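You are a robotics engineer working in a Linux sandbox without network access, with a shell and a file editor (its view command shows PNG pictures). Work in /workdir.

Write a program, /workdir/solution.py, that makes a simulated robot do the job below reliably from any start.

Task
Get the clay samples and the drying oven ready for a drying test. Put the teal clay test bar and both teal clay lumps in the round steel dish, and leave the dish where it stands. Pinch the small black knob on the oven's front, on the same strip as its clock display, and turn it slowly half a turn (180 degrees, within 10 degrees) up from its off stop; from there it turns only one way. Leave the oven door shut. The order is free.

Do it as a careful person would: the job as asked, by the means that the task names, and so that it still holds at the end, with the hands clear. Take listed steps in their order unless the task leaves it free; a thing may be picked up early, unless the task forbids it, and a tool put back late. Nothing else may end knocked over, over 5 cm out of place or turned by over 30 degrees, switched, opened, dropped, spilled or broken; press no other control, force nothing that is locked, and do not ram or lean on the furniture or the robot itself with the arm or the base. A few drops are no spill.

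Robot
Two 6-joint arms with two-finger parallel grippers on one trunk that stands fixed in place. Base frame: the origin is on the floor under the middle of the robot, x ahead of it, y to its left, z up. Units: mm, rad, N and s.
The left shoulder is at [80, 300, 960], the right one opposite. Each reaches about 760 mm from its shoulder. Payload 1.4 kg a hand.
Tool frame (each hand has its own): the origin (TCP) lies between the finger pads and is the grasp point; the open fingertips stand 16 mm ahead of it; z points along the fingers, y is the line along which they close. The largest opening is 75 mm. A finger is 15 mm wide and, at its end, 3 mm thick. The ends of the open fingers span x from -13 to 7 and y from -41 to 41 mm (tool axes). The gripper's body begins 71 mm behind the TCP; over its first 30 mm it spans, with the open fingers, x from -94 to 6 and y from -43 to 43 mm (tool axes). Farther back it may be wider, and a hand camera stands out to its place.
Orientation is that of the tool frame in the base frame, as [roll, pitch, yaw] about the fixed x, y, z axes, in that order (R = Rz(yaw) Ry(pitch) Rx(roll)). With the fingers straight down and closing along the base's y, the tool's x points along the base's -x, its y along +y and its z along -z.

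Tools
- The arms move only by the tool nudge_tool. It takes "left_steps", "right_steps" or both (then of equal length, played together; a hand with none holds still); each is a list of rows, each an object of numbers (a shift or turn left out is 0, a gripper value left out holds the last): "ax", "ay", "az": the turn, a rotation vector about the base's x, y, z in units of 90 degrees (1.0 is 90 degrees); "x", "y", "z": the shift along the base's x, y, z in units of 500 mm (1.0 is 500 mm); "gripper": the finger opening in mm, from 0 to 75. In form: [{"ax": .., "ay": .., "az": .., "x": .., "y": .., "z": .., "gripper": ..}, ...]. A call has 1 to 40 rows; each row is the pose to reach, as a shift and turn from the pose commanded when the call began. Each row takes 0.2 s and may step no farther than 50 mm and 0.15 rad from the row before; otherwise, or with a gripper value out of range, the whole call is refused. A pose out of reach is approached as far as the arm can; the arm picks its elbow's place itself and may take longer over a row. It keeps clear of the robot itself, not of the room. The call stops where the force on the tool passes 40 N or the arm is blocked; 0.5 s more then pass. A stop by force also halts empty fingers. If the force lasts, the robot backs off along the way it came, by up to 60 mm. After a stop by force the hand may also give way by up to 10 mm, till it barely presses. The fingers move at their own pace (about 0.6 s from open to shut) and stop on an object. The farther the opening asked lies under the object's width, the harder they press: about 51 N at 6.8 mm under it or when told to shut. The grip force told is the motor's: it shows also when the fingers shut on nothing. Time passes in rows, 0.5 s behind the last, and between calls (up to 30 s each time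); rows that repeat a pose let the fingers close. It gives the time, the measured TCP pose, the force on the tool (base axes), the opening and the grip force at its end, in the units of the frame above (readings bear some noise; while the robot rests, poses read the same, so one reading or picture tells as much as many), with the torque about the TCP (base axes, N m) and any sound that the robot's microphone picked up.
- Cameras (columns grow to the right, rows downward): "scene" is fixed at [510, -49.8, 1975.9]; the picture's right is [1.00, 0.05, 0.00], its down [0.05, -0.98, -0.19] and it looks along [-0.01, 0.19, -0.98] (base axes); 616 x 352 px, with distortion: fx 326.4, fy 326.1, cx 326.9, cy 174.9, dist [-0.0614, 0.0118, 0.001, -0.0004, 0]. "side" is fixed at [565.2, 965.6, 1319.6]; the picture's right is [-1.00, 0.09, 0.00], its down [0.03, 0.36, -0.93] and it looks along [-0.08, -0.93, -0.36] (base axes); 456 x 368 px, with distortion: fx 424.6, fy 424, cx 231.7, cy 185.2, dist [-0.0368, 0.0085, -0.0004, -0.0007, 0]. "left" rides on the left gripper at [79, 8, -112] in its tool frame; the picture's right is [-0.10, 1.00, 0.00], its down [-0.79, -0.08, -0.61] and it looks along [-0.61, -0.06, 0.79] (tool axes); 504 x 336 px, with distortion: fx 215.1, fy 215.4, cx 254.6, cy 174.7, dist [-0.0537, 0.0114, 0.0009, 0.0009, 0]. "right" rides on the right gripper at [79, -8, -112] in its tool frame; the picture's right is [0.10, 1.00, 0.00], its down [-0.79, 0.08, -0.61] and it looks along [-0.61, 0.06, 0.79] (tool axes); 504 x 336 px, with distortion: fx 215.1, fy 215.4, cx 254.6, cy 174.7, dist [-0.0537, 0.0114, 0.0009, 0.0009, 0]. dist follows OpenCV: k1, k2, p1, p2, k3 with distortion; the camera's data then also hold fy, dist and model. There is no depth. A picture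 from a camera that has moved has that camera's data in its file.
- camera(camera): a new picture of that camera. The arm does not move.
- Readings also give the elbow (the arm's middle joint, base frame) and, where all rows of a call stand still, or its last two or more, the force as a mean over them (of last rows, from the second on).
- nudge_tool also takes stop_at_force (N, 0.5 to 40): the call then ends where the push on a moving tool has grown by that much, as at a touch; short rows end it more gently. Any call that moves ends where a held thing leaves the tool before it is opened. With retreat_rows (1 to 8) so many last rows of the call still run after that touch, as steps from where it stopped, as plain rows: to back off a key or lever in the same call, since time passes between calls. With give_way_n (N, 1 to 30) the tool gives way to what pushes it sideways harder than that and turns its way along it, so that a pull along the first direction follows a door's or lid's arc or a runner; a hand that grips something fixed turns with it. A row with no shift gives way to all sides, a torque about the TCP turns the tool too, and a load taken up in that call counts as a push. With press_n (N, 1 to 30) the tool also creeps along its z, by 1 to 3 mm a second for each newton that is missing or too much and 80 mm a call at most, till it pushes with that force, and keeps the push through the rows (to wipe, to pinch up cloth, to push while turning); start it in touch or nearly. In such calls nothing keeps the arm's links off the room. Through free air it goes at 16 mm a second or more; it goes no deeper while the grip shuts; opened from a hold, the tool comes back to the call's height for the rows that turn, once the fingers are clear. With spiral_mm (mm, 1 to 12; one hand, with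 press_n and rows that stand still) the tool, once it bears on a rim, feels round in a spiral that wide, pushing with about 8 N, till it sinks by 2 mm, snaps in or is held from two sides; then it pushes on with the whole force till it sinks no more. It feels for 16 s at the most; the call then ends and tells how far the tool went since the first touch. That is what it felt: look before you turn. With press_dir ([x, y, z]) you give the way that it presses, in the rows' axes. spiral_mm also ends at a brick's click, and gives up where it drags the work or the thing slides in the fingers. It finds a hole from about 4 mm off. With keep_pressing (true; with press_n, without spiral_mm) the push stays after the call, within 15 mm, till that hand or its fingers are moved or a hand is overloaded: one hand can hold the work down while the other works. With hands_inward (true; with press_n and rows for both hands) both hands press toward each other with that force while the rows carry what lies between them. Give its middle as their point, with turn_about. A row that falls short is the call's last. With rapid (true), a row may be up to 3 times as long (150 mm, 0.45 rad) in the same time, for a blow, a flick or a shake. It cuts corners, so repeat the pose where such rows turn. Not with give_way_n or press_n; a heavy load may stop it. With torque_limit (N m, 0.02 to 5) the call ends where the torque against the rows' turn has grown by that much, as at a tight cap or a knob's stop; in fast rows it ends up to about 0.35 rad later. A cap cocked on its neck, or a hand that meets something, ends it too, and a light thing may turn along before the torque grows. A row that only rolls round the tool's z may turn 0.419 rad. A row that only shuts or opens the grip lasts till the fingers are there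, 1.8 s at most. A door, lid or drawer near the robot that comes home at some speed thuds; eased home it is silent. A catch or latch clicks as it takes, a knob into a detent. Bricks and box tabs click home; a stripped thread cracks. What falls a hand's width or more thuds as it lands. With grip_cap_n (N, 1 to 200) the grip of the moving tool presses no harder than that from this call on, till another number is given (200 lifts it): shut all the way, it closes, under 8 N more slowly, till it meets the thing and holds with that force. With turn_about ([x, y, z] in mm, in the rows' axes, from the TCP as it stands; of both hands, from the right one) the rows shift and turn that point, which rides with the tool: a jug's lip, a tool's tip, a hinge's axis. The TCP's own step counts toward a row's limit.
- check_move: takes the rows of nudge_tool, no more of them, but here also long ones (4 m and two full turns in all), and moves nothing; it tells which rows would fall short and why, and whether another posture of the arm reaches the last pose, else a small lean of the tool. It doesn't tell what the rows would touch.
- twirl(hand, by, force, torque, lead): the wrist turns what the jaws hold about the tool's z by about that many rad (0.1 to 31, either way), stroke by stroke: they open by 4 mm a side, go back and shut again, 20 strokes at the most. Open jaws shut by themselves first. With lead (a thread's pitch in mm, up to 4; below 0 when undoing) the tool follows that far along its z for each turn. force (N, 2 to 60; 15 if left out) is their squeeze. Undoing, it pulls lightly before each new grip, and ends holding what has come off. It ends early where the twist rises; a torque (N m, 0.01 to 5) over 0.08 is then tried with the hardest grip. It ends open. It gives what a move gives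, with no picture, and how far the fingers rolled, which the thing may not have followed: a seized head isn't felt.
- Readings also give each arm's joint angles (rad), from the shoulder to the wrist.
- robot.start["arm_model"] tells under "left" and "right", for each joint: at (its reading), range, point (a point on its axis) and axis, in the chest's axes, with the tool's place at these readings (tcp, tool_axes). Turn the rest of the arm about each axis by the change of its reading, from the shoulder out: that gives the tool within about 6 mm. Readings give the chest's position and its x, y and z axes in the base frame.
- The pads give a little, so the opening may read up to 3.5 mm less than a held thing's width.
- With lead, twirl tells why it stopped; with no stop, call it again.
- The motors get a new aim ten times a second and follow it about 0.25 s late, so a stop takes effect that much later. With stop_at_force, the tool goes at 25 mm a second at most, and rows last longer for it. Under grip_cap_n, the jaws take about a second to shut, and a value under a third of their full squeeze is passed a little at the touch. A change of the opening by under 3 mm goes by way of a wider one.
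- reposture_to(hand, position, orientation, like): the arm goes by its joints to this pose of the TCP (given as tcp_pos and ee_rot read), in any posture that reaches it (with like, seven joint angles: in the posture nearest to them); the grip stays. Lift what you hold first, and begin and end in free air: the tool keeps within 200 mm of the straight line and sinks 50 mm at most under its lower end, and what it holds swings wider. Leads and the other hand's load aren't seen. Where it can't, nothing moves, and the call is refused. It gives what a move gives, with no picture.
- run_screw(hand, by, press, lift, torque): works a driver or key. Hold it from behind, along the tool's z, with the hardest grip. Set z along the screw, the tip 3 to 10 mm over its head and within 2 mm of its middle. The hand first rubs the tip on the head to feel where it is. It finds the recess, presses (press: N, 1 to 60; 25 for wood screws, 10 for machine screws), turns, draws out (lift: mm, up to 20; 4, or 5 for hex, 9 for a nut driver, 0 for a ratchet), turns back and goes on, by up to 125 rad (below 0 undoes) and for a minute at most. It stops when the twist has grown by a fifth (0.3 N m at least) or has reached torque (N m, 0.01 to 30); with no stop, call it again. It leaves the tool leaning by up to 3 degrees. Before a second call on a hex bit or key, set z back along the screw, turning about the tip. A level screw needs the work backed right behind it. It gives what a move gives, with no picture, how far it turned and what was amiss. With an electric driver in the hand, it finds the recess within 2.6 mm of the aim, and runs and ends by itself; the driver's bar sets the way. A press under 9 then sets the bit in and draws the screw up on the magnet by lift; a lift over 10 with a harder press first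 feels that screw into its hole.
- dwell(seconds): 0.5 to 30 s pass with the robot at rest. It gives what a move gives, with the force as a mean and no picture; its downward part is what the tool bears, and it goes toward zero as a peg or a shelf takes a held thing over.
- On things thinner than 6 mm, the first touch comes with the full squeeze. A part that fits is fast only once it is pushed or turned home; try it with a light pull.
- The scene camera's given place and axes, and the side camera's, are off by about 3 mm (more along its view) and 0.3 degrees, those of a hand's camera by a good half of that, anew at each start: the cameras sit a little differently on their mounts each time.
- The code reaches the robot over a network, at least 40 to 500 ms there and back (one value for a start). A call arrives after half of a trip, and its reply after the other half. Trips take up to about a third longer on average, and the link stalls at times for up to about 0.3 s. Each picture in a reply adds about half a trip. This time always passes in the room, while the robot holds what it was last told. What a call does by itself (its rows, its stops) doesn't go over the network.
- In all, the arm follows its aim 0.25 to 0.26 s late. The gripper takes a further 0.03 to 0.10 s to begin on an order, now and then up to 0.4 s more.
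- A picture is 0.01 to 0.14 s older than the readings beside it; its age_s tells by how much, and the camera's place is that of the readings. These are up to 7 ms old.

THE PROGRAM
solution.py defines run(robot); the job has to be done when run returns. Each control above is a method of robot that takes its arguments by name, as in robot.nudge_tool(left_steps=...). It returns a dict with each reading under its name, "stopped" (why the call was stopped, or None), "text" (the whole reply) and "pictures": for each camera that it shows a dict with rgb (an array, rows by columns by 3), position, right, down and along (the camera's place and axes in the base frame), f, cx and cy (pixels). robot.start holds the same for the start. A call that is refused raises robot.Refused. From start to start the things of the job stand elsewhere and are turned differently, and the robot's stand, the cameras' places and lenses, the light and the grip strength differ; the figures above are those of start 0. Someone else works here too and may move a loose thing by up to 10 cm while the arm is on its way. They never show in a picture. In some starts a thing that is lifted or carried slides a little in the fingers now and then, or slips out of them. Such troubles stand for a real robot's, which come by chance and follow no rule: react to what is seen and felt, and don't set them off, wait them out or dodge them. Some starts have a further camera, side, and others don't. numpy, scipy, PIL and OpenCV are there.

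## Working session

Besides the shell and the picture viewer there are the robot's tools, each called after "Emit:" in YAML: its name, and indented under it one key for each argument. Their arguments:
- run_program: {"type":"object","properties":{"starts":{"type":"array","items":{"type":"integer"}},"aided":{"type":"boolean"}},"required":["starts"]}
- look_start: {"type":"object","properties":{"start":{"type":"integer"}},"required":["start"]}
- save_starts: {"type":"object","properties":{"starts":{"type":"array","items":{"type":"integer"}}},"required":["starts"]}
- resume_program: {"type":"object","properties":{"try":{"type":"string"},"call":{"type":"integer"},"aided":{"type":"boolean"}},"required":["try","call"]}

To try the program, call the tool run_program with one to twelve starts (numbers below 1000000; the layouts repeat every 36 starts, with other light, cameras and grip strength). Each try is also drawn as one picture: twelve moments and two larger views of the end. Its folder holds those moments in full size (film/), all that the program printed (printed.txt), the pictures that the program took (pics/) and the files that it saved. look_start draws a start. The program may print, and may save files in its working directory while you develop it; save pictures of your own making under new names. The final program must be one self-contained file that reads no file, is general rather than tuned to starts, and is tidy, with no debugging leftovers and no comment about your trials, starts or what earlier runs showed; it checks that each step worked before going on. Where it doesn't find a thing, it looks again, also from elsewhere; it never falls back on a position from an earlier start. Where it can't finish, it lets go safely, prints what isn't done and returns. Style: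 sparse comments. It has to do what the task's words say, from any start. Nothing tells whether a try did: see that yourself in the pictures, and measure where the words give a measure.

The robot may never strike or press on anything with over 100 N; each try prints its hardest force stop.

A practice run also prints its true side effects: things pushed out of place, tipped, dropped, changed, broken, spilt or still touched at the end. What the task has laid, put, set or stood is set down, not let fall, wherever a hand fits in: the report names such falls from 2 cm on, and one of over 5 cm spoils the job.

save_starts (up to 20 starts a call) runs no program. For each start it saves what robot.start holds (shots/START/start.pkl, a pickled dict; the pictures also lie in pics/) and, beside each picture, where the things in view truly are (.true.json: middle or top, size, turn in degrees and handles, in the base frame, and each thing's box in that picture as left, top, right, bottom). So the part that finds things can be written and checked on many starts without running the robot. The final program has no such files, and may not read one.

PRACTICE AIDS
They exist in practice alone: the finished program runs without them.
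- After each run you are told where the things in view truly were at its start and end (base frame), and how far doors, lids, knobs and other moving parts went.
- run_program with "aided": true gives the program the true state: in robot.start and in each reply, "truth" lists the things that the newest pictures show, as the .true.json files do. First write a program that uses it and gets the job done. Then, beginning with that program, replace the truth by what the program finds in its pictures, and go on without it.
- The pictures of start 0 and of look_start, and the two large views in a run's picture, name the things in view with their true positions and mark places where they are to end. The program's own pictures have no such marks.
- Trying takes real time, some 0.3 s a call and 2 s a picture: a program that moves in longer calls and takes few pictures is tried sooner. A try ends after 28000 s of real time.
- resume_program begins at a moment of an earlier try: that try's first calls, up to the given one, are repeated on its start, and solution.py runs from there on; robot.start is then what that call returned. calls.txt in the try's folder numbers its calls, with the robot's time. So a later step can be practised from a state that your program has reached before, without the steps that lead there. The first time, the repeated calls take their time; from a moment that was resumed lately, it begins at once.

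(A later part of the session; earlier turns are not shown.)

```bash
cd /workdir && ls src dev && cat build.sh && wc -l src/* && cat src/1_geometry.py
```

```text
dev:
G.pkl
ba.py
cam.py
common.py
em.py
ex1.py
ex2.py
ex3.py
ex_grip.py
ex_settle.py
exlib.py
feas.py
fr.py
fr2.py
fr3.py
fr4.py
held.py
hook.py
kin.py
ov.py
p1.txt
p2.txt
pm.py
pnp.py
pnp.txt
replay.py
res.pkl
src_v1
t_chroma.py
t_crop.py
t_det.py
t_det.txt
t_dish.py
t_dish2.py
t_edges.py
t_knob.py
t_knob2.py
t_lump.py
t_obs.py
t_oven.py
t_oven.txt
t_plan.py
t_show.py
t_show2.py
t_stuck.py
t_why.py

src:
1_geometry.py
2_vision.py
3_planning.py
4_motion.py
5_job.py
#!/bin/bash
cd /workdir
python3 - "$@" <<'P'
import sys,glob
s='\n\n'.join(open(f).read() for f in sorted(glob.glob('src/*.py'))+(['dev/hook.py'] if sys.argv[1:]==['dev'] else []))
compile(s,'solution.py','exec'); open('solution.py','w').write(s); print(s.count('\n'),'lines')
P
  200 src/1_geometry.py
  469 src/2_vision.py
  288 src/3_planning.py
  116 src/4_motion.py
  289 src/5_job.py
 1362 total
"""Puts the clay bar and both lumps in the steel dish and turns the oven's knob half a turn."""
import itertools
from collections import namedtuple

import cv2
import numpy as np
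from scipy.spatial.transform import Rotation

rad = np.radians
X, Y, Z = np.eye(3)
HANDS = ("left", "right")
LUMPS = ("first lump", "second lump")
CLAY = ("bar",) + LUMPS

# The workplace in the oven's frame: origin on the floor under the knob's root, x into the oven.
BENCH_Z, BENCH_FRONT, BENCH_END, WALL_Y = 900.0, -227.0, -158.6, -355.0
KNOB_Z, KNOB_R, KNOB_BODY, KNOB_FIN = 972.0, 16.6, 15.2, 25.4
STRIP = ((0, 600), (-85, 407), (900, 1028))
DOOR = ((-10, 600), (-85, 407), (1028, 1476))
HANDLE = ((-71, 0), (-55, -35), (1158, 1354))
SCALE = ((20, 450), (560, 900), (900, 1010))
KNOB = ((-KNOB_FIN, 0), (-KNOB_R, KNOB_R), (KNOB_Z - KNOB_R, KNOB_Z + KNOB_R))
BENCH = ((BENCH_FRONT, 600), (BENCH_END, 2000), (0, BENCH_Z))
BAR = ((-50, 50), (-15, 15), (BENCH_Z, BENCH_Z + 25))
LUMP_R, LUMP_H = 21.0, 24.0
DISH_R, DISH_FLOOR_R, DISH_H, DISH_FLOOR = 74.0, 64.0, 42.0, 13.0

# Joints in this order: azimuth, shoulder, elbow, wrist pitch, wrist swing, roll.
UPPER, FORE, BEND, WRIST, SHOULDER = 264.0, 252.3, 0.2402, 73.8, 20.0
WRIST_TO_TCP = np.array([44.1, 0.0, 166.5])
ARM_BASE = {"left": np.array([60.0, 300.0, 960.0]), "right": np.array([60.0, -300.0, 960.0])}
Q_LOW = np.array([-2.4, -1.4, 0.52, -1.43, -1.43, -1.93])
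Q_HIGH = np.array([2.4, 1.95, 2.9, 1.43, 1.43, 1.93])
TRUNK = ((-200, 150), (-420, 420), (0, 920))
MAST = ((-100, 40), (-40, 40), (0, 2000))
PINCH = np.array([-1.0, 0.0, 8.0])
OPEN = 75.0


def rot(axis, angle):
    """Rotation matrices about a unit axis for an array of angles."""
    k = np.cross(np.eye(3), axis)
    a = np.asarray(angle, float)[..., None, None]
    return np.eye(3) + np.sin(a) * k + (1 - np.cos(a)) * (k @ k)


def apply(R, v):
    return (R @ np.asarray(v, float)[..., None])[..., 0]


def turn_between(R0, R1):
    return Rotation.from_matrix(R1 @ np.swapaxes(R0, -1, -2)).as_rotvec()


def wrap(angle, period=2 * np.pi):
    return (angle + period / 2) % period - period / 2


def grid(*axes):
    return [a.ravel() for a in np.meshgrid(*axes, indexing="ij")]


def corners(*spans):
    return np.array(list(itertools.product(*spans)), float)


def ring(radius, z, n):
    a = np.arange(n) * 2 * np.pi / n
    return np.c_[radius * np.cos(a), radius * np.sin(a), np.full(n, z)]


def tool(heading, tilt, lean=0.0):
    """Fingers down, tilted towards the heading, then leant sideways about the heading."""
    return rot(Z, heading) @ rot(X, lean) @ rot(Y, np.pi - np.asarray(tilt))


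def links(hand, q):
    """Elbow, wrist pitch joint, wrist centre, and the axes of the link between the last two."""
    az, q2, q3, q4 = np.moveaxis(q, -1, 0)[:4]
    out = apply(rot(Z, az), X)

    def along(a):
        return out * np.sin(a)[..., None] + Z * np.cos(a)[..., None]

    elbow = ARM_BASE[hand] + SHOULDER * out + UPPER * along(q2)
    pitch = elbow + FORE * along(q2 + q3 - BEND)
    return elbow, pitch, pitch + WRIST * along(q2 + q3 + q4), rot(Z, az) @ rot(Y, q2 + q3 + q4)


def forward(hand, q):
    _, _, centre, axes = links(hand, q)
    R = axes @ rot(X, -q[..., 4]) @ rot(Z, q[..., 5])
    return centre + apply(R, WRIST_TO_TCP), R


def inverse(hand, p, R, nearest=False):
    """Joints for tool poses; where out of reach, nan or the stretched arm that comes nearest."""
    w = p - apply(R, WRIST_TO_TCP) - ARM_BASE[hand]
    az = np.arctan2(w[..., 1], w[..., 0])
    A = rot(Z, -az) @ R
    swing = np.arcsin(np.clip(A[..., 1, 2], -1, 1))
    pitch = np.arctan2(A[..., 0, 2], A[..., 2, 2]) % (2 * np.pi)
    B = rot(X, swing) @ rot(Y, -pitch) @ A
    r = np.hypot(w[..., 0], w[..., 1]) - SHOULDER - WRIST * np.sin(pitch)
    h = w[..., 2] - WRIST * np.cos(pitch)
    c = (r * r + h * h - UPPER**2 - FORE**2) / (2 * UPPER * FORE)
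    e = np.arccos(np.clip(c, -1, np.cos(Q_LOW[2] - BEND)) if nearest else np.where(abs(c) <= 1, c, np.nan))
    q2 = np.arctan2(r, h) - np.arctan2(FORE * np.sin(e), UPPER + FORE * np.cos(e))
    return np.stack([az, q2, e + BEND, pitch - q2 - e - BEND, swing,
                     np.arctan2(B[..., 1, 0], B[..., 0, 0])], -1)


def joint_room(q):
    return np.nan_to_num(np.minimum(q - Q_LOW, Q_HIGH - q), nan=-1.0).min(-1)


# A finger's outline in the tool frame: x, z and its thickness there.
FINGER = np.array([[7, 16, 3], [-5, 16, 3], [7, 4, 4], [-16, 5, 4], [7, -9, 6], [-30, -9, 6],
                   [7, -21, 12], [7, -33, 17], [-48, -26, 10], [7, -45, 23], [-66, -40, 13],
                   [7, -65, 23], [-40, -65, 23], [-80, -50, 12], [-94, -57, 12], [-94, -66, 12]], float)
# The rest of the hand as spheres: x, y, z, radius.
BODY = np.array([[x, y, z, 3] for x in (-91, 3) for y in (-41, 0, 41) for z in (-68, -90)]
                + [[-44, 0, z, 31] for z in (-100, -130, -160, -190)] + [[-84, 0, -102, 14]]
                + [[x, 4, -120, 8] for x in (0, 20, 40, 60)]
                + [[x, y, z, 1] for x, z in ((70, -119), (88, -105), (103, -124), (84, -138))
                   for y in (-4, 20)], float)


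def finger_points(width, side):
    x, z, thick = FINGER.T
    return np.r_[np.c_[x, np.full_like(x, side * width / 2), z], np.c_[x, side * (width / 2 + thick), z]]


def arm_spheres(hand, q, width):
    """Centres (..., n, 3) and radii of the spheres that cover an arm, and how sure each place is."""
    p, R = forward(hand, q)
    elbow, pitch, centre, axes = links(hand, q)
    body = BODY[:, :3] * (1, 1 if hand == "left" else -1, 1)
    local = np.r_[finger_points(width, 1), finger_points(width, -1), body]
    motor = [centre + apply(axes, (x, 0, 0)) for x in (-55, -70)]
    arm = np.stack(motor + [pitch] + [pitch + f * (elbow - pitch) for f in (0.25, 0.5, 0.75, 1)], -2)
    points = np.concatenate([p[..., None, :] + local @ np.swapaxes(R, -1, -2), arm], -2)
    radii = np.r_[np.zeros(4 * len(FINGER)), BODY[:, 3], 44, 42, 48, 45, 45, 50, 55]
    doubt = np.r_[1.5 + 0.033 * np.hypot(local[:, 0], local[:, 2] - 10), np.full(7, 7.0)]
    return points, radii, doubt


def box_distance(P, box):
    d = np.stack([np.maximum(lo - P[..., i], P[..., i] - hi) for i, (lo, hi) in enumerate(box)])
    return np.linalg.norm(np.maximum(d, 0), axis=0) + np.minimum(d.max(0), 0)


def frame(place):
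    """Axes and origin for a place: x, y, yaw, rise above the bench, and pitch."""
    R, pivot = rot(Z, place[2]) @ rot(Y, place[4]), (BENCH_Z + 12) * Z
    return R, (place[0], place[1], place[3]) + pivot - R @ pivot


def into(P, place):
    R, origin = frame(place)
    return (P - origin) @ R


def out_of(P, place):
    R, origin = frame(place)
    return np.asarray(P, float) @ R.T + origin


def thing_distance(P, name, place):
    """Distance of points to the dish's wall or to a piece of clay."""
    if name == "bar":
        return box_distance(into(P, place), BAR)
    r, h = np.hypot(P[..., 0] - place[0], P[..., 1] - place[1]), P[..., 2] - BENCH_Z - place[3]
    if name == "dish":
        foot, slope = DISH_FLOOR_R - 1, DISH_R - DISH_FLOOR_R
        f = np.clip(((r - foot) * slope + h * DISH_H) / (slope**2 + DISH_H**2), 0, 1)
        return np.hypot(r - foot - f * slope, h - f * DISH_H) - 1.5
    return np.hypot(np.maximum(r - LUMP_R + LUMP_H / 2, 0), h - LUMP_H / 2) - LUMP_H / 2


def spine(name, place, dish):
    """Points along a piece, and how far each is from the dish's middle."""
    along = np.linspace(-46, 46, 24) if name == "bar" else np.zeros(1)
    return along, np.linalg.norm(out_of(np.outer(along, X) + BENCH_Z * Z, place)[:, :2] - dish[:2], axis=1)


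def lies_in(name, place, dish):
    return spine(name, place, dish)[1].max() < (DISH_R - 4 if name == "bar" else DISH_FLOOR_R)


def resting(name, place, dish):
    """Completes a place seen from above by the rise and pitch that the dish's floor and rim give it."""
    along, r = spine(name, place, dish)
    if r.min() > DISH_FLOOR_R:
        return place
    ground = np.select([r < DISH_R - 4, r < DISH_R + 3], [DISH_FLOOR, DISH_H], 0)
    pitch = np.linspace(-0.7, 0.7, 29)
    rise = (ground + np.outer(np.tan(pitch), along)).max(1)
    k = np.argmin(rise + abs(pitch))
    return np.r_[place[:3], rise[k], pitch[k]]
```

```bash
cd /workdir && cat src/2_vision.py
```

```text
def knob_body():
    disc = ring(KNOB_R, 0, 20)[:, :2]
    return np.vstack([np.c_[np.full(20, x), disc + (0, KNOB_Z)] for x in (0, -KNOB_BODY)])


def knob_fin(angle):
    return corners((-KNOB_BODY, -KNOB_FIN), (-4.5, 4.5), (-16, 16)) @ rot(X, angle).T + (0, 0, KNOB_Z)


LUMP_SHAPE = np.vstack([ring(r, BENCH_Z + h, 12) for r, h in ((10, 1), (20, 8), (19, 15), (9, 23))])
RIM, FLOOR_EDGE = ring(DISH_R, BENCH_Z + DISH_H, 48), ring(DISH_FLOOR_R, BENCH_Z + 12, 48)
SHAPES = {"bar": corners(np.linspace(*BAR[0], 5), *BAR[1:]), "dish": np.r_[RIM, ring(DISH_FLOOR_R, BENCH_Z + 6, 48)],
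          LUMPS[0]: LUMP_SHAPE, LUMPS[1]: LUMP_SHAPE}
DISPLAY = corners([0.3], (250.7, 359.4), (944.8, 998.3))
WINDOW = corners([0], (16, 302), (1136, 1364))
# Straight edges: their ends, and the way to the darker side where there is one.
BENCH_EDGES = [((BENCH_FRONT, -150, BENCH_Z), (BENCH_FRONT, 900, BENCH_Z), None),
               ((-215, BENCH_END, BENCH_Z), (-20, BENCH_END, BENCH_Z), None)]
STRIP_EDGES = [((-2.6, -75, 919.1), (-2.6, 395, 919.1), -Z), ((-8.3, -75, 1028.5), (-8.3, 395, 1028.5), Z)]

OVEN_EDGES = [((x, -80, z), (x, 400, z)) for x, z in ((-10, 1476), (32, 1476), (0, 914))]
OVEN_EDGES += [((0, y, z), (200, y, z)) for y, z in ((-85, 1476), (407, 1476), (407, 914))]
OVEN_EDGES += [((-9, y, 1030), (-9, y, 1470)) for y in (-86, 407)]
BLACK_PARTS = np.r_[np.linspace((-61, -44, 1165), (-61, -44, 1348), 14), corners((-45, -32, -19), [-44], (1178, 1334)),
                    corners((-5, -10, -15), (-7, 0, 7), [KNOB_Z + 4])]


def teal_tint(rgb):
    """How much more teal each pixel is than the picture's greys."""
    smooth = cv2.GaussianBlur(rgb, (0, 0), 0.9)
    tint = np.log(smooth + 4) @ np.float32([-1, 0.5, 0.5])
    top = smooth.max(2)
    usual = np.percentile(tint[(top > np.percentile(top, 25)) & (top <= max(235, np.percentile(top, 50)))], 40)
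    return np.clip(tint - np.float32(usual), 0, 0.16) * np.clip((245 - top) / 20, 0, 1) * np.clip(top / 30 - 0.4, 0, 1)


class View:
    """A picture, with the readings that go with it."""

    def __init__(self, name, picture, joints, widths, loads):
        self.name, self.joints, self.widths, self.loads = name, joints, widths, loads
        self.rgb = np.asarray(picture["rgb"], np.float32)
        self.grey = np.log(self.rgb @ np.float32([0.7, 0.3, 0]) + 8)
        self.teal = teal_tint(self.rgb)
        self.shade = self.grey - 3 * self.teal
        self.position = np.array(picture["position"], float)
        self.axes = Rotation.from_matrix(np.array([picture[k] for k in ("right", "down", "along")]).T).as_matrix()
        self.focal = np.array([picture["f"], picture.get("fy", picture["f"])], float)
        self.centre = np.array([picture["cx"], picture["cy"]], float)
        self.dist = np.array(picture.get("dist", np.zeros(5)), float)

    def pixels(self, P, pose):
        """Pixels of points; nan for those far outside the field of view."""
        C = (P - pose[0]) @ pose[1]
        depth = np.where(C[..., 2] > 0.5 * np.linalg.norm(C, axis=-1), C[..., 2], np.nan)
        x, y = C[..., 0] / depth, C[..., 1] / depth
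        k1, k2, p1, p2, k3 = self.dist
        r2 = x * x + y * y
        g = 1 + r2 * (k1 + r2 * (k2 + r2 * k3))
        return np.stack([x * g + 2 * p1 * x * y + p2 * (r2 + 2 * x * x),
                         y * g + 2 * p2 * x * y + p1 * (r2 + 2 * y * y)], -1) * self.focal + self.centre

    def gradients(self, blur, free):
        smooth = cv2.GaussianBlur(self.shade * free, (0, 0), blur) / (cv2.GaussianBlur(free, (0, 0), blur) + 1e-3)
        return np.dstack([cv2.Sobel(smooth, cv2.CV_32F, *d) * free for d in ((1, 0), (0, 1))]) * (blur / 3.2)


def lookup(image, pixels, mode=cv2.INTER_LINEAR):
    return cv2.remap(image, np.nan_to_num(pixels, nan=-9.0).astype(np.float32), None, mode)


def unit(v):
    return v / (np.linalg.norm(v, axis=-1, keepdims=True) + 1e-9)


def across(v):
    return unit(v[..., ::-1] * (1, -1))


def edge_strength(gradient, normals, signed):
    """0 to 1 for an edge along the model's; below 0 for one across it or of the wrong sign."""
    g = (gradient * normals).sum(-1)
    skew = abs((gradient * across(normals)).sum(-1))
    return np.tanh((np.where(signed, g, 0.7 * abs(g)) - 0.5 * skew) / 0.4)


class Belief:
    """Kalman filter over the places of things and the errors of cameras and joint readings."""

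    PLAY = rad([0.2, 0.17, 0.2, 0.22, 0.22, 0.3])

    def __init__(self):
        spread = {"scene": [3, 3, 4] + [rad(0.25)] * 3}
        for hand in HANDS:
            spread[hand] = rad([0.5, 1.8, 2.4, 2.8, 1.8, 3.2])
            spread[hand + " play"] = self.PLAY
            spread[hand + " mount"] = [1.5] * 3 + [rad(0.17)] * 3
        for name in ("oven", "dish") + CLAY:
            spread[name] = [1, 1, 0, 1, 0]
        ends = np.cumsum([len(s) for s in spread.values()])
        self.slot = {k: slice(e - len(s), e) for (k, s), e in zip(spread.items(), ends)}
        self.x = np.zeros(ends[-1])
        self.P = np.diag(np.concatenate(list(spread.values())) ** 2)
        self.steps = np.where(np.diag(self.P) >= 1, 0.05, 2e-4)
        self.known = set()
        self.knob_angle = 0.0
        self.rng = np.random.default_rng(0)
        for hand in HANDS:
            self.tie_to_fingertips(hand)

    def tie_to_fingertips(self, hand):
        """The joint errors largely cancel at the fingertips, which lie only millimetres off."""
        q, s = inverse(hand, ARM_BASE[hand] + (420, 0, -50), tool(0, 0.3)), self.slot[hand]
        J = (forward(hand, q + 1e-4 * np.eye(6))[0] - forward(hand, q)[0]).T / 1e-4
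        self.P[s, s] = np.linalg.inv(np.linalg.inv(self.P[s, s]) + J.T @ J / 6.0**2)

    def __getitem__(self, name):
        return self.x[self.slot[name]].copy()

    def put(self, name, place, spread=5.0):
        s, leaning = self.slot[name], place[4] != 0
        turn = {"bar": 0.07, "oven": 0.015}.get(name, 0)
        self.x[s], self.P[s], self.P[:, s] = place, 0, 0
        self.P[s, s] = np.diag(np.square([spread, spread, turn, 4 * leaning, 0.08 * leaning]))
        self.known.add(name)

    def moved(self, hand, by):
        """The play in a joint is drawn anew as the joint travels."""
        s, keep = self.slot[hand + " play"], np.exp(-abs(by) / 0.25) * 0.97
        self.x[s] *= keep
        self.P[s] *= keep[:, None]
        self.P[:, s] *= keep
        self.P[s, s] += np.diag(self.PLAY**2 * (1 - keep**2))

    def offset(self, hand, x=None):
        x = self.x if x is None else x
        return x[self.slot[hand]] + x[self.slot[hand + " play"]]

    def camera(self, view, x=None):
        x = self.x if x is None else x
        if view.name not in HANDS:
            d = x[self.slot["scene"]]
            return view.position + d[:3], Rotation.from_rotvec(d[3:]).as_matrix() @ view.axes
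        q, d = view.joints[view.name], x[self.slot[view.name + " mount"]]
        (p0, p), (R0, R) = forward(view.name, np.array([q, q + self.offset(view.name, x)]))
        return (p + R @ ((view.position - p0) @ R0 + d[:3]),
                R @ Rotation.from_rotvec(d[3:]).as_matrix() @ R0.T @ view.axes)

    def free_pixels(self, view, margin=6):
        """1 where the robot's arms do not hide the view."""
        pose, hidden = self.camera(view), np.zeros(view.shade.shape, np.uint8)
        n = 2 * len(FINGER)
        for hand in HANDS:
            P, radii, _ = arm_spheres(hand, view.joints[hand] + self.offset(hand), view.widths[hand])
            rack = P[2 * n:2 * n + 12]
            for part in (P[:n], P[n:2 * n], rack, np.r_[rack, P[n + 11:n + 13], P[11:13]]):
                fill_hull(hidden, view.pixels(part, pose))
            if view.loads[hand] is not None:
                p, R = forward(hand, view.joints[hand] + self.offset(hand))
                fill_hull(hidden, view.pixels(p + 1.1 * view.loads[hand] @ R.T, pose))
            own = hand == view.name
            for u, r, d in zip(view.pixels(P, pose), radii, np.linalg.norm(P - pose[0], axis=1)):
                if r > (20 if own else 0) and np.isfinite(u).all():
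                    size = (r + (0 if own else 10)) / d * view.focal[0]
                    cv2.circle(hidden, tuple(u.astype(int).tolist()), int(size), 1, -1)
        size = 2 * margin + 1 if view.name in HANDS else 7
        free = 1 - cv2.dilate(hidden, np.ones((size, size), np.uint8)).astype(np.float32)
        free[:3] = free[-3:] = free[:, :3] = free[:, -3:] = 0
        return free

    def outlines(self, view, x, spacing):
        """Points on the visible edges of the model, with their picture normals (dark to light)."""
        pose, in_hand = self.camera(view, x), view.name in HANDS
        bodies = [("oven", DISPLAY, 0.6), ("oven", knob_body(), 0.6), ("oven", knob_fin(self.knob_angle), 2.0)]
        if not in_hand:
            bodies += [("oven", corners(*HANDLE), None), ("oven", corners(*DOOR), None)]
        bodies += [(n, SHAPES[n], 0.8 if n == "bar" else 4.0) for n in CLAY if n in self.known]
        parts, hulls = [], []
        for name, V, doubt in bodies:
            world = out_of(V, x[self.slot[name]])
            u = view.pixels(world, pose)
            seen = np.isfinite(u).all(1)
            if seen.sum() < 3:
                continue
            V, u = V[seen], u[seen]
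            i = cv2.convexHull(u.astype(np.float32), returnPoints=False)[:, 0]
            hulls.append((u[i].astype(np.float32), np.linalg.norm(world.mean(0) - pose[0])))
            if doubt is None or not seen.all():
                continue
            side = u[np.roll(i, -1)] - u[i]
            run = np.r_[0, np.cumsum(np.linalg.norm(side, axis=1))]
            count = max(int(run[-1] / spacing), 14)
            at = (np.arange(count) + 0.5) / count * run[-1]
            j = np.searchsorted(run, at, "right") - 1
            f = ((at - run[j]) / (run[j + 1] - run[j]))[:, None]
            normals = across(side[j])
            normals *= np.sign(((u[i][j] - u[i].mean(0)) * normals).sum(1))[:, None]
            parts.append((name, V[i][j] * (1 - f) + V[np.roll(i, -1)][j] * f, normals, True, doubt, len(hulls) - 1))
        dish, oven = x[self.slot["dish"]], x[self.slot["oven"]]
        for V in (RIM, FLOOR_EDGE) if "dish" in self.known else ():
            u = view.pixels(out_of(V, dish), pose)
            parts.append(("dish", V, across(np.roll(u, 1, 0) - np.roll(u, -1, 0)), False, 1.5, None))
        for a, b, dark in BENCH_EDGES + (STRIP_EDGES if in_hand else []):
            V = np.linspace(a, b, int(np.linalg.norm(np.subtract(b, a)) / (2.5 * spacing)))
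            u = view.pixels(out_of(V, oven), pose)
            normals = across(view.pixels(out_of(V + unit(V[1] - V[0]), oven), pose) - u)
            if dark is not None:
                normals *= -np.sign(((view.pixels(out_of(V + dark, oven), pose) - u) * normals).sum(1))[:, None]
            parts.append(("oven", V, normals, dark is not None, 0.8, None))
        kept = []
        for name, V, normals, signed, doubt, own in parts:
            world = out_of(V, x[self.slot[name]])
            u, depth = view.pixels(world, pose), np.linalg.norm(world - pose[0], axis=1)
            ok = (abs(u - view.centre) < view.centre + 30).all(1) & np.isfinite(normals).all(1)
            if "dish" in self.known and V is not RIM:
                ok &= ~behind_wall(world - dish[:3] * (1, 1, 0), pose[0] - dish[:3] * (1, 1, 0))
            for k, (hull, distance) in enumerate(hulls):
                near = ok & (u > hull.min(0) - 2).all(1) & (u < hull.max(0) + 2).all(1) & (depth + 30 > distance)
                for m in np.flatnonzero(near & (k != own)):
                    ok[m] = cv2.pointPolygonTest(hull, tuple(u[m]), True) < -1.5
            if ok.any():
                kept.append((name, V[ok], normals[ok], np.full(ok.sum(), signed), doubt * view.focal[0] / depth[ok]))
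        return kept

    def linearise(self, view, x, spacing):
        parts = self.outlines(view, x, spacing)
        if not parts:
            return None

        def pixels(state):
            world = np.vstack([out_of(V, state[self.slot[name]]) for name, V, *_ in parts])
            return view.pixels(world, self.camera(view, state))

        u = pixels(x)
        J = np.zeros(u.shape + x.shape)
        names = [k for k in self.slot if k.startswith(view.name)] + [part[0] for part in parts]
        for i in {i for k in names for i in range(len(x))[self.slot[k]]}:
            J[..., i] = (pixels(x + self.steps[i] * (np.arange(len(x)) == i)) - u) / self.steps[i]
        group = np.concatenate([np.full(len(part[1]), k) for k, part in enumerate(parts)])
        normals, signed, doubt = (np.concatenate([part[k] for part in parts]) for k in (2, 3, 4))
        return u, np.nan_to_num(J), normals, signed, doubt, group, np.array([part[0] for part in parts])[group]

    def search(self, view, free, root):
        """Coarse to fine random search along the directions in which the picture is least sure."""
        z, basis, blur = np.zeros(len(self.x)), None, 6.0
        while blur > 1.4:
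            model = self.linearise(view, self.x + root @ z, 7)
            if model is None:
                break
            u, J, normals, signed, doubt, _, _ = model
            J = J @ root
            if basis is None:
                _, size, directions = np.linalg.svd(J.reshape(-1, len(z)), full_matrices=False)
                basis, cov = directions[:8].T, np.eye(8)
                blur = np.clip(np.linalg.norm(size) / np.sqrt(len(u)) / 2, 2, 6)
            tries = self.rng.multivariate_normal(np.zeros(8), cov, 2500)
            found = lookup(view.gradients(blur, free), u + np.tensordot(tries, J @ basis, (1, 2)))
            score = edge_strength(found, normals, signed) @ np.minimum(1, 1.5 / np.sqrt(doubt))
            best = tries[np.argsort(0.5 * np.square(tries + z @ basis).sum(1) - score)[:60]]
            z, cov, blur = z + basis @ best.mean(0), 1.5 * np.cov(best.T) + 0.003 * np.eye(8), blur * 0.8
        return z

    def observe(self, view):
        """Fits the model to a picture's edges. Gives the share of each thing's visible outline
        that was found, and learns nothing from a picture in which the fixtures do not fit."""
        free = self.free_pixels(view)
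        values, vectors = np.linalg.eigh(self.P)
        root = vectors * np.sqrt(np.maximum(values, 0))
        z = self.search(view, free, root)
        smooth = cv2.GaussianBlur(view.shade, (0, 0), 0.7)
        along = np.arange(-14, 14.01, 0.25)
        for window in (5.0, 3.5, 2.5):
            model = self.linearise(view, self.x + root @ z, 4)
            if model is None:
                return {}
            u, J, normals, signed, doubt, group, names = model
            probes = u[:, None] + along[:, None] * normals[:, None]
            profile, reach = lookup(smooth, probes, cv2.INTER_CUBIC), np.minimum(window + 1.5 * doubt, 12)
            clear = ((lookup(free, probes) > 0.99) | (abs(along) > reach[:, None])).all(1)
            rise, at = profile[:, 8:] - profile[:, :-8], along[4:-4]
            rise = np.where(signed[:, None], rise, abs(rise))
            k = np.argmax(rise * np.exp(-0.5 * (at / reach[:, None]) ** 2), 1)
            miss, rise = at[k], rise[np.arange(len(k)), k]
            weight = clear * np.clip(rise / 0.2, 0, 1) ** 2 * (abs(miss) < reach)
            weight *= np.minimum(1, 12 / (np.bincount(group, weight) + 1e-9))[group]
            A, noise = np.einsum("mi,mij->mj", normals, J) @ root, np.hypot(0.7, doubt)
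            dz = np.zeros_like(z)
            for _ in range(5):
                w = weight / (noise**2 + (miss - A @ dz) ** 2 / 1.5)
                information = A.T @ (A * w[:, None]) + np.eye(len(z))
                dz = np.linalg.solve(information, A.T @ (w * miss) - z)
            z = z + dz
        hit = (rise > 0.07) & (abs(miss - A @ dz) < 1.6 * noise)
        share = {n: hit[clear & (names == n)].mean() for n in set(names) if (clear & (names == n)).sum() >= (20 if n == "oven" else 8)}
        if share.get("oven", max(share.values(), default=0)) < 0.5 or z @ z > 60:
            return {}
        step = root @ z
        self.x = self.x + np.where(np.diag(self.P) > 0, step, 0)
        self.P = root @ np.linalg.solve(information, root.T)
        return share


def behind_wall(P, eye):
    """Whether the dish's wall hides points from an eye; both are given from the dish's middle."""
    h = np.linspace(P[:, 2], BENCH_Z + DISH_H + 2, 12)
    ray = P + (eye - P) * ((h - P[:, 2]) / np.maximum(eye[2] - P[:, 2], 1))[..., None]
    gap = np.hypot(ray[..., 0], ray[..., 1]) - np.interp(h - BENCH_Z, (10, DISH_H), (DISH_FLOOR_R + 1, DISH_R))
    return (P[:, 2] < BENCH_Z + DISH_H) & np.where(gap[0] < 0, gap[-1] > -7, gap.min(0) < 2)


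def fill_hull(mask, pixels):
    pixels = pixels[np.isfinite(pixels).all(1)]
    if len(pixels) > 2:
        cv2.fillConvexPoly(mask, cv2.convexHull(pixels.round().astype(np.int32)), 1)


def find_oven(belief, view):
    """Likely places of the oven, the best first: along straight lines that may be the bench's edge."""
    pose, free = belief.camera(view), belief.free_pixels(view)
    gradient = view.gradients(1.3, free)
    smooth = cv2.GaussianBlur(view.shade, (0, 0), 1.0)
    dark = (cv2.morphologyEx(smooth, cv2.MORPH_CLOSE, np.ones((17, 17), np.uint8)) - smooth) * free

    def strength(a, b, count, signed):
        points = a[:, None] + np.linspace(0.03, 0.97, count)[:, None] * (b - a)[:, None]
        u = view.pixels(points, pose)
        normals = np.nan_to_num(across(view.pixels(points + unit(b - a)[:, None], pose) - u))
        return edge_strength(lookup(gradient, u), normals, signed).sum(1)

    yaw, distance = grid(rad(np.arange(-90, 90, 0.75)), np.arange(300, 800, 4.0))
    ahead, left = apply(rot(Z, yaw), X), apply(rot(Z, yaw), Y)
    foot = ahead * distance[:, None] + BENCH_Z * Z
    lines = strength(foot - 700 * left, foot + 700 * left, 70, False)
    edges = [(a, b, n, False) for (a, b, _), n in zip(BENCH_EDGES, (45, 14))] + [(a, b, 12, False) for a, b in OVEN_EDGES]
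    for outline, n in ((DISPLAY[[0, 2, 3, 1]], 4), (WINDOW[[0, 2, 3, 1]], 6)):
        edges += [(a, b, n, True) for a, b in zip(outline, np.roll(outline, -1, 0))]
    found = []
    for _ in range(12):
        k = np.argmax(lines)
        lines[(abs(yaw - yaw[k]) < 0.04) & (abs(distance - distance[k]) < 14)] = -np.inf
        dx, dy = grid((-8, -4, 0, 4, 8), np.arange(-800, 500, 4.0))
        origins = np.outer(distance[k] - BENCH_FRONT + dx, ahead[k]) + np.outer(dy, left[k])
        R = rot(Z, yaw[k])
        score = sum(strength(origins + R @ a, origins + R @ b, n, signed) for a, b, n, signed in edges)
        score += np.tanh(lookup(dark, view.pixels(origins[:, None] + BLACK_PARTS @ R.T, pose)) / 0.5).sum(1)
        for _ in range(2):
            i = np.argmax(score)
            found.append((score[i], np.r_[origins[i, :2], yaw[k], 0, 0]))
            score[abs(dy - dy[i]) < 30] = -np.inf
    return sorted(found, key=lambda f: -f[0])


class TopView:
    """A picture laid flat on a level plane over the bench, in the oven's frame."""

    STEP = 2.0

    def __init__(self, belief, view, height):
        self.view, self.oven, self.pose = view, belief["oven"], belief.camera(view)
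        x, y = np.meshgrid(np.arange(BENCH_FRONT - 90, 260, self.STEP), np.arange(BENCH_END - 90, 900, self.STEP))
        self.local = np.dstack([x, y, np.full_like(x, BENCH_Z + height)])
        self.world = out_of(self.local, self.oven)
        self.pixels = view.pixels(self.world, self.pose)
        hidden = 1 - belief.free_pixels(view)
        for box in (STRIP, DOOR, HANDLE, KNOB, SCALE):
            fill_hull(hidden, view.pixels(out_of(grid_points(box), self.oven), self.pose))
        ray = self.pose[0] - self.world
        self.seen = (lookup(1 - hidden, self.pixels) > 0.99) & (ray[..., 2] > 0.33 * np.linalg.norm(ray, axis=-1))
        self.on_bench = (x > BENCH_FRONT + 4) & (y > BENCH_END + 4)

    def covered(self, points):
        mask = np.zeros(self.view.shade.shape, np.float32)
        fill_hull(mask, self.view.pixels(points, self.pose))
        return lookup(mask, self.pixels) > 0.3

    def window(self, yaw=0.0, reach=80):
        x, y = np.meshgrid(*[np.arange(-reach, reach + 1, self.STEP)] * 2)
        return x * np.cos(yaw) + y * np.sin(yaw), y * np.cos(yaw) - x * np.sin(yaw)

    def place(self, index, yaw=0.0):
        return np.r_[self.world.reshape(-1, 3)[index, :2], yaw, 0, 0]


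def grid_points(box):
    return corners(*[np.linspace(lo, hi, 12) for lo, hi in box])


def correlate(image, kernel):
    return cv2.filter2D(image.astype(np.float32), -1, kernel.astype(np.float32), borderType=cv2.BORDER_CONSTANT)


def find_dish(belief, view):
    """The best match of the dish's rim and the edge of its floor, and how complete it is."""
    score = 0
    for circle, weight in ((RIM, 0.6), (FLOOR_EDGE, 0.4)):
        top = TopView(belief, view, circle[0, 2] - BENCH_Z)
        flat = cv2.GaussianBlur(lookup(view.grey, top.pixels), (0, 0), 0.8)
        g = (cv2.Sobel(flat, cv2.CV_32F, 1, 0) + 1j * cv2.Sobel(flat, cv2.CV_32F, 0, 1)) / 8
        seen = cv2.erode(top.seen.astype(np.uint8), np.ones((3, 3), np.uint8))
        field = g * g / (abs(g) ** 2 + 0.03**2) * seen
        x, y = top.window(reach=90)
        band = np.exp(-0.5 * ((np.hypot(x, y) - circle[0, 0]) / 3) ** 2)
        kernel = band / band.sum() * np.exp(2j * np.arctan2(y, x))
        match = correlate(field.real, kernel.real) + correlate(field.imag, kernel.imag)
        score = score + weight * match * top.on_bench / np.maximum(correlate(seen, abs(kernel)), 0.7)
    return score.max(), top.place(np.argmax(score))


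def find_clay(belief, view):
    """Dark teal things on the bench and in the dish, as (is it the bar, place)."""
    top = TopView(belief, view, 13)
    valid = top.seen & top.on_bench
    if "dish" in belief.known:
        dish = belief["dish"]
        inside = top.covered(out_of(FLOOR_EDGE * (0.96, 0.96, 1), dish)) & top.covered(out_of(RIM * (0.92, 0.92, 1), dish))
        valid = (valid & ~top.covered(out_of(SHAPES["dish"] * (1.05, 1.05, 1), dish))) | (top.seen & inside)
    flat, disc = lookup(view.shade, top.pixels), (np.hypot(*top.window(reach=36)) <= 36).astype(np.uint8)
    smooth = cv2.GaussianBlur(flat, (0, 0), 1.0)
    ground = cv2.erode(np.where(valid, cv2.dilate(np.where(valid, smooth, np.float32(0)), disc), np.float32(9)), disc)
    dark = np.clip((ground - flat - 0.12) / 0.4, 0, 1) * valid
    teal = lookup(view.teal, top.pixels) * valid

    def match(depth):
        core, edge = (depth < -2) / np.sum(depth < -2), ((depth > 7) & (depth < 15)) / np.sum((depth > 7) & (depth < 15))
        share = np.maximum(correlate(valid, core), 0.7)
        score = correlate(dark, core) / share - correlate(dark, edge) / np.maximum(correlate(valid, edge), 0.5)
        return score * np.clip(0.6 + correlate(teal, core) / share / 0.1, 0, 1)

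    found = []
    yaws = rad(np.arange(0, 180, 7.5))
    bars = np.array([match(np.maximum(abs(x) - 50, abs(y) - 15)) for x, y in map(top.window, yaws)])
    k, index = divmod(np.argmax(bars), dark.size)
    if bars.max() > 0.62:
        found.append((True, top.place(index, yaws[k] + top.oven[2])))
        valid = valid & ~top.covered(out_of(SHAPES["bar"] * (1.08, 1.2, 1), found[-1][1]))
    for _ in LUMPS:
        dark = dark * valid
        lumps = match(np.hypot(*top.window(reach=40)) - 18)
        if lumps.max() > 0.62:
            found.append((False, top.place(np.argmax(lumps))))
            valid = valid & ~top.covered(out_of(LUMP_SHAPE * (1.15, 1.15, 1), found[-1][1]))
    return found


def knob_angle(belief, view):
    """The way the knob's white pointer points, sharpened by the straight edges of its fin; or None."""
    pose, free = belief.camera(view), belief.free_pixels(view, 3)

    def face(image, angle, along, aside):
        P = np.stack(np.broadcast_arrays(-KNOB_FIN, aside, along), -1) @ np.swapaxes(rot(X, angle), -1, -2)
        return lookup(image, view.pixels(out_of(P + KNOB_Z * Z, belief["oven"]), pose), cv2.INTER_CUBIC)

    angles, along, aside = rad(np.arange(0, 360, 3)), np.linspace(6.5, 13, 8), np.arange(-6, 6.1, 0.5)
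    strips = np.array([face(view.grey, a, along[:, None], aside) for a in angles])
    ridge = strips[..., 5:-5] - np.maximum(strips[..., :-10], strips[..., 10:])
    ridge = np.sort(ridge, 1)[:, :6].mean(1)
    ridge = ridge - np.maximum(np.roll(ridge, len(angles) // 2, 0)[:, ::-1], 0)
    score = (ridge * (1 - 0.03 * aside[5:-5] ** 2)).max(1)
    k = np.argmax(score + 0.3 * np.exp(-(wrap(angles - belief.knob_angle) / rad(30)) ** 2))
    if score[k] < 0.25:
        return None
    angle = angles[k]
    along, aside = np.meshgrid(np.arange(-14, 14.1, 0.5), np.arange(-10, 10.1, 0.5))
    for _ in range(4):
        d_aside, d_along = np.gradient(cv2.GaussianBlur(face(view.grey, angle, along, aside), (0, 0), 1.2))
        g = d_aside + 1j * d_along
        weight = np.clip(1.3 - (along / 11) ** 4 - (aside / 7.5) ** 4, 0, 1) * face(free, angle, along, aside)
        angle += np.angle(np.sum(weight * g * g * (abs(g.real) > 1.5 * abs(g.imag)) / (abs(g) + 0.05))) / 2
    return wrap(angle - rad(135)) + rad(135)
```

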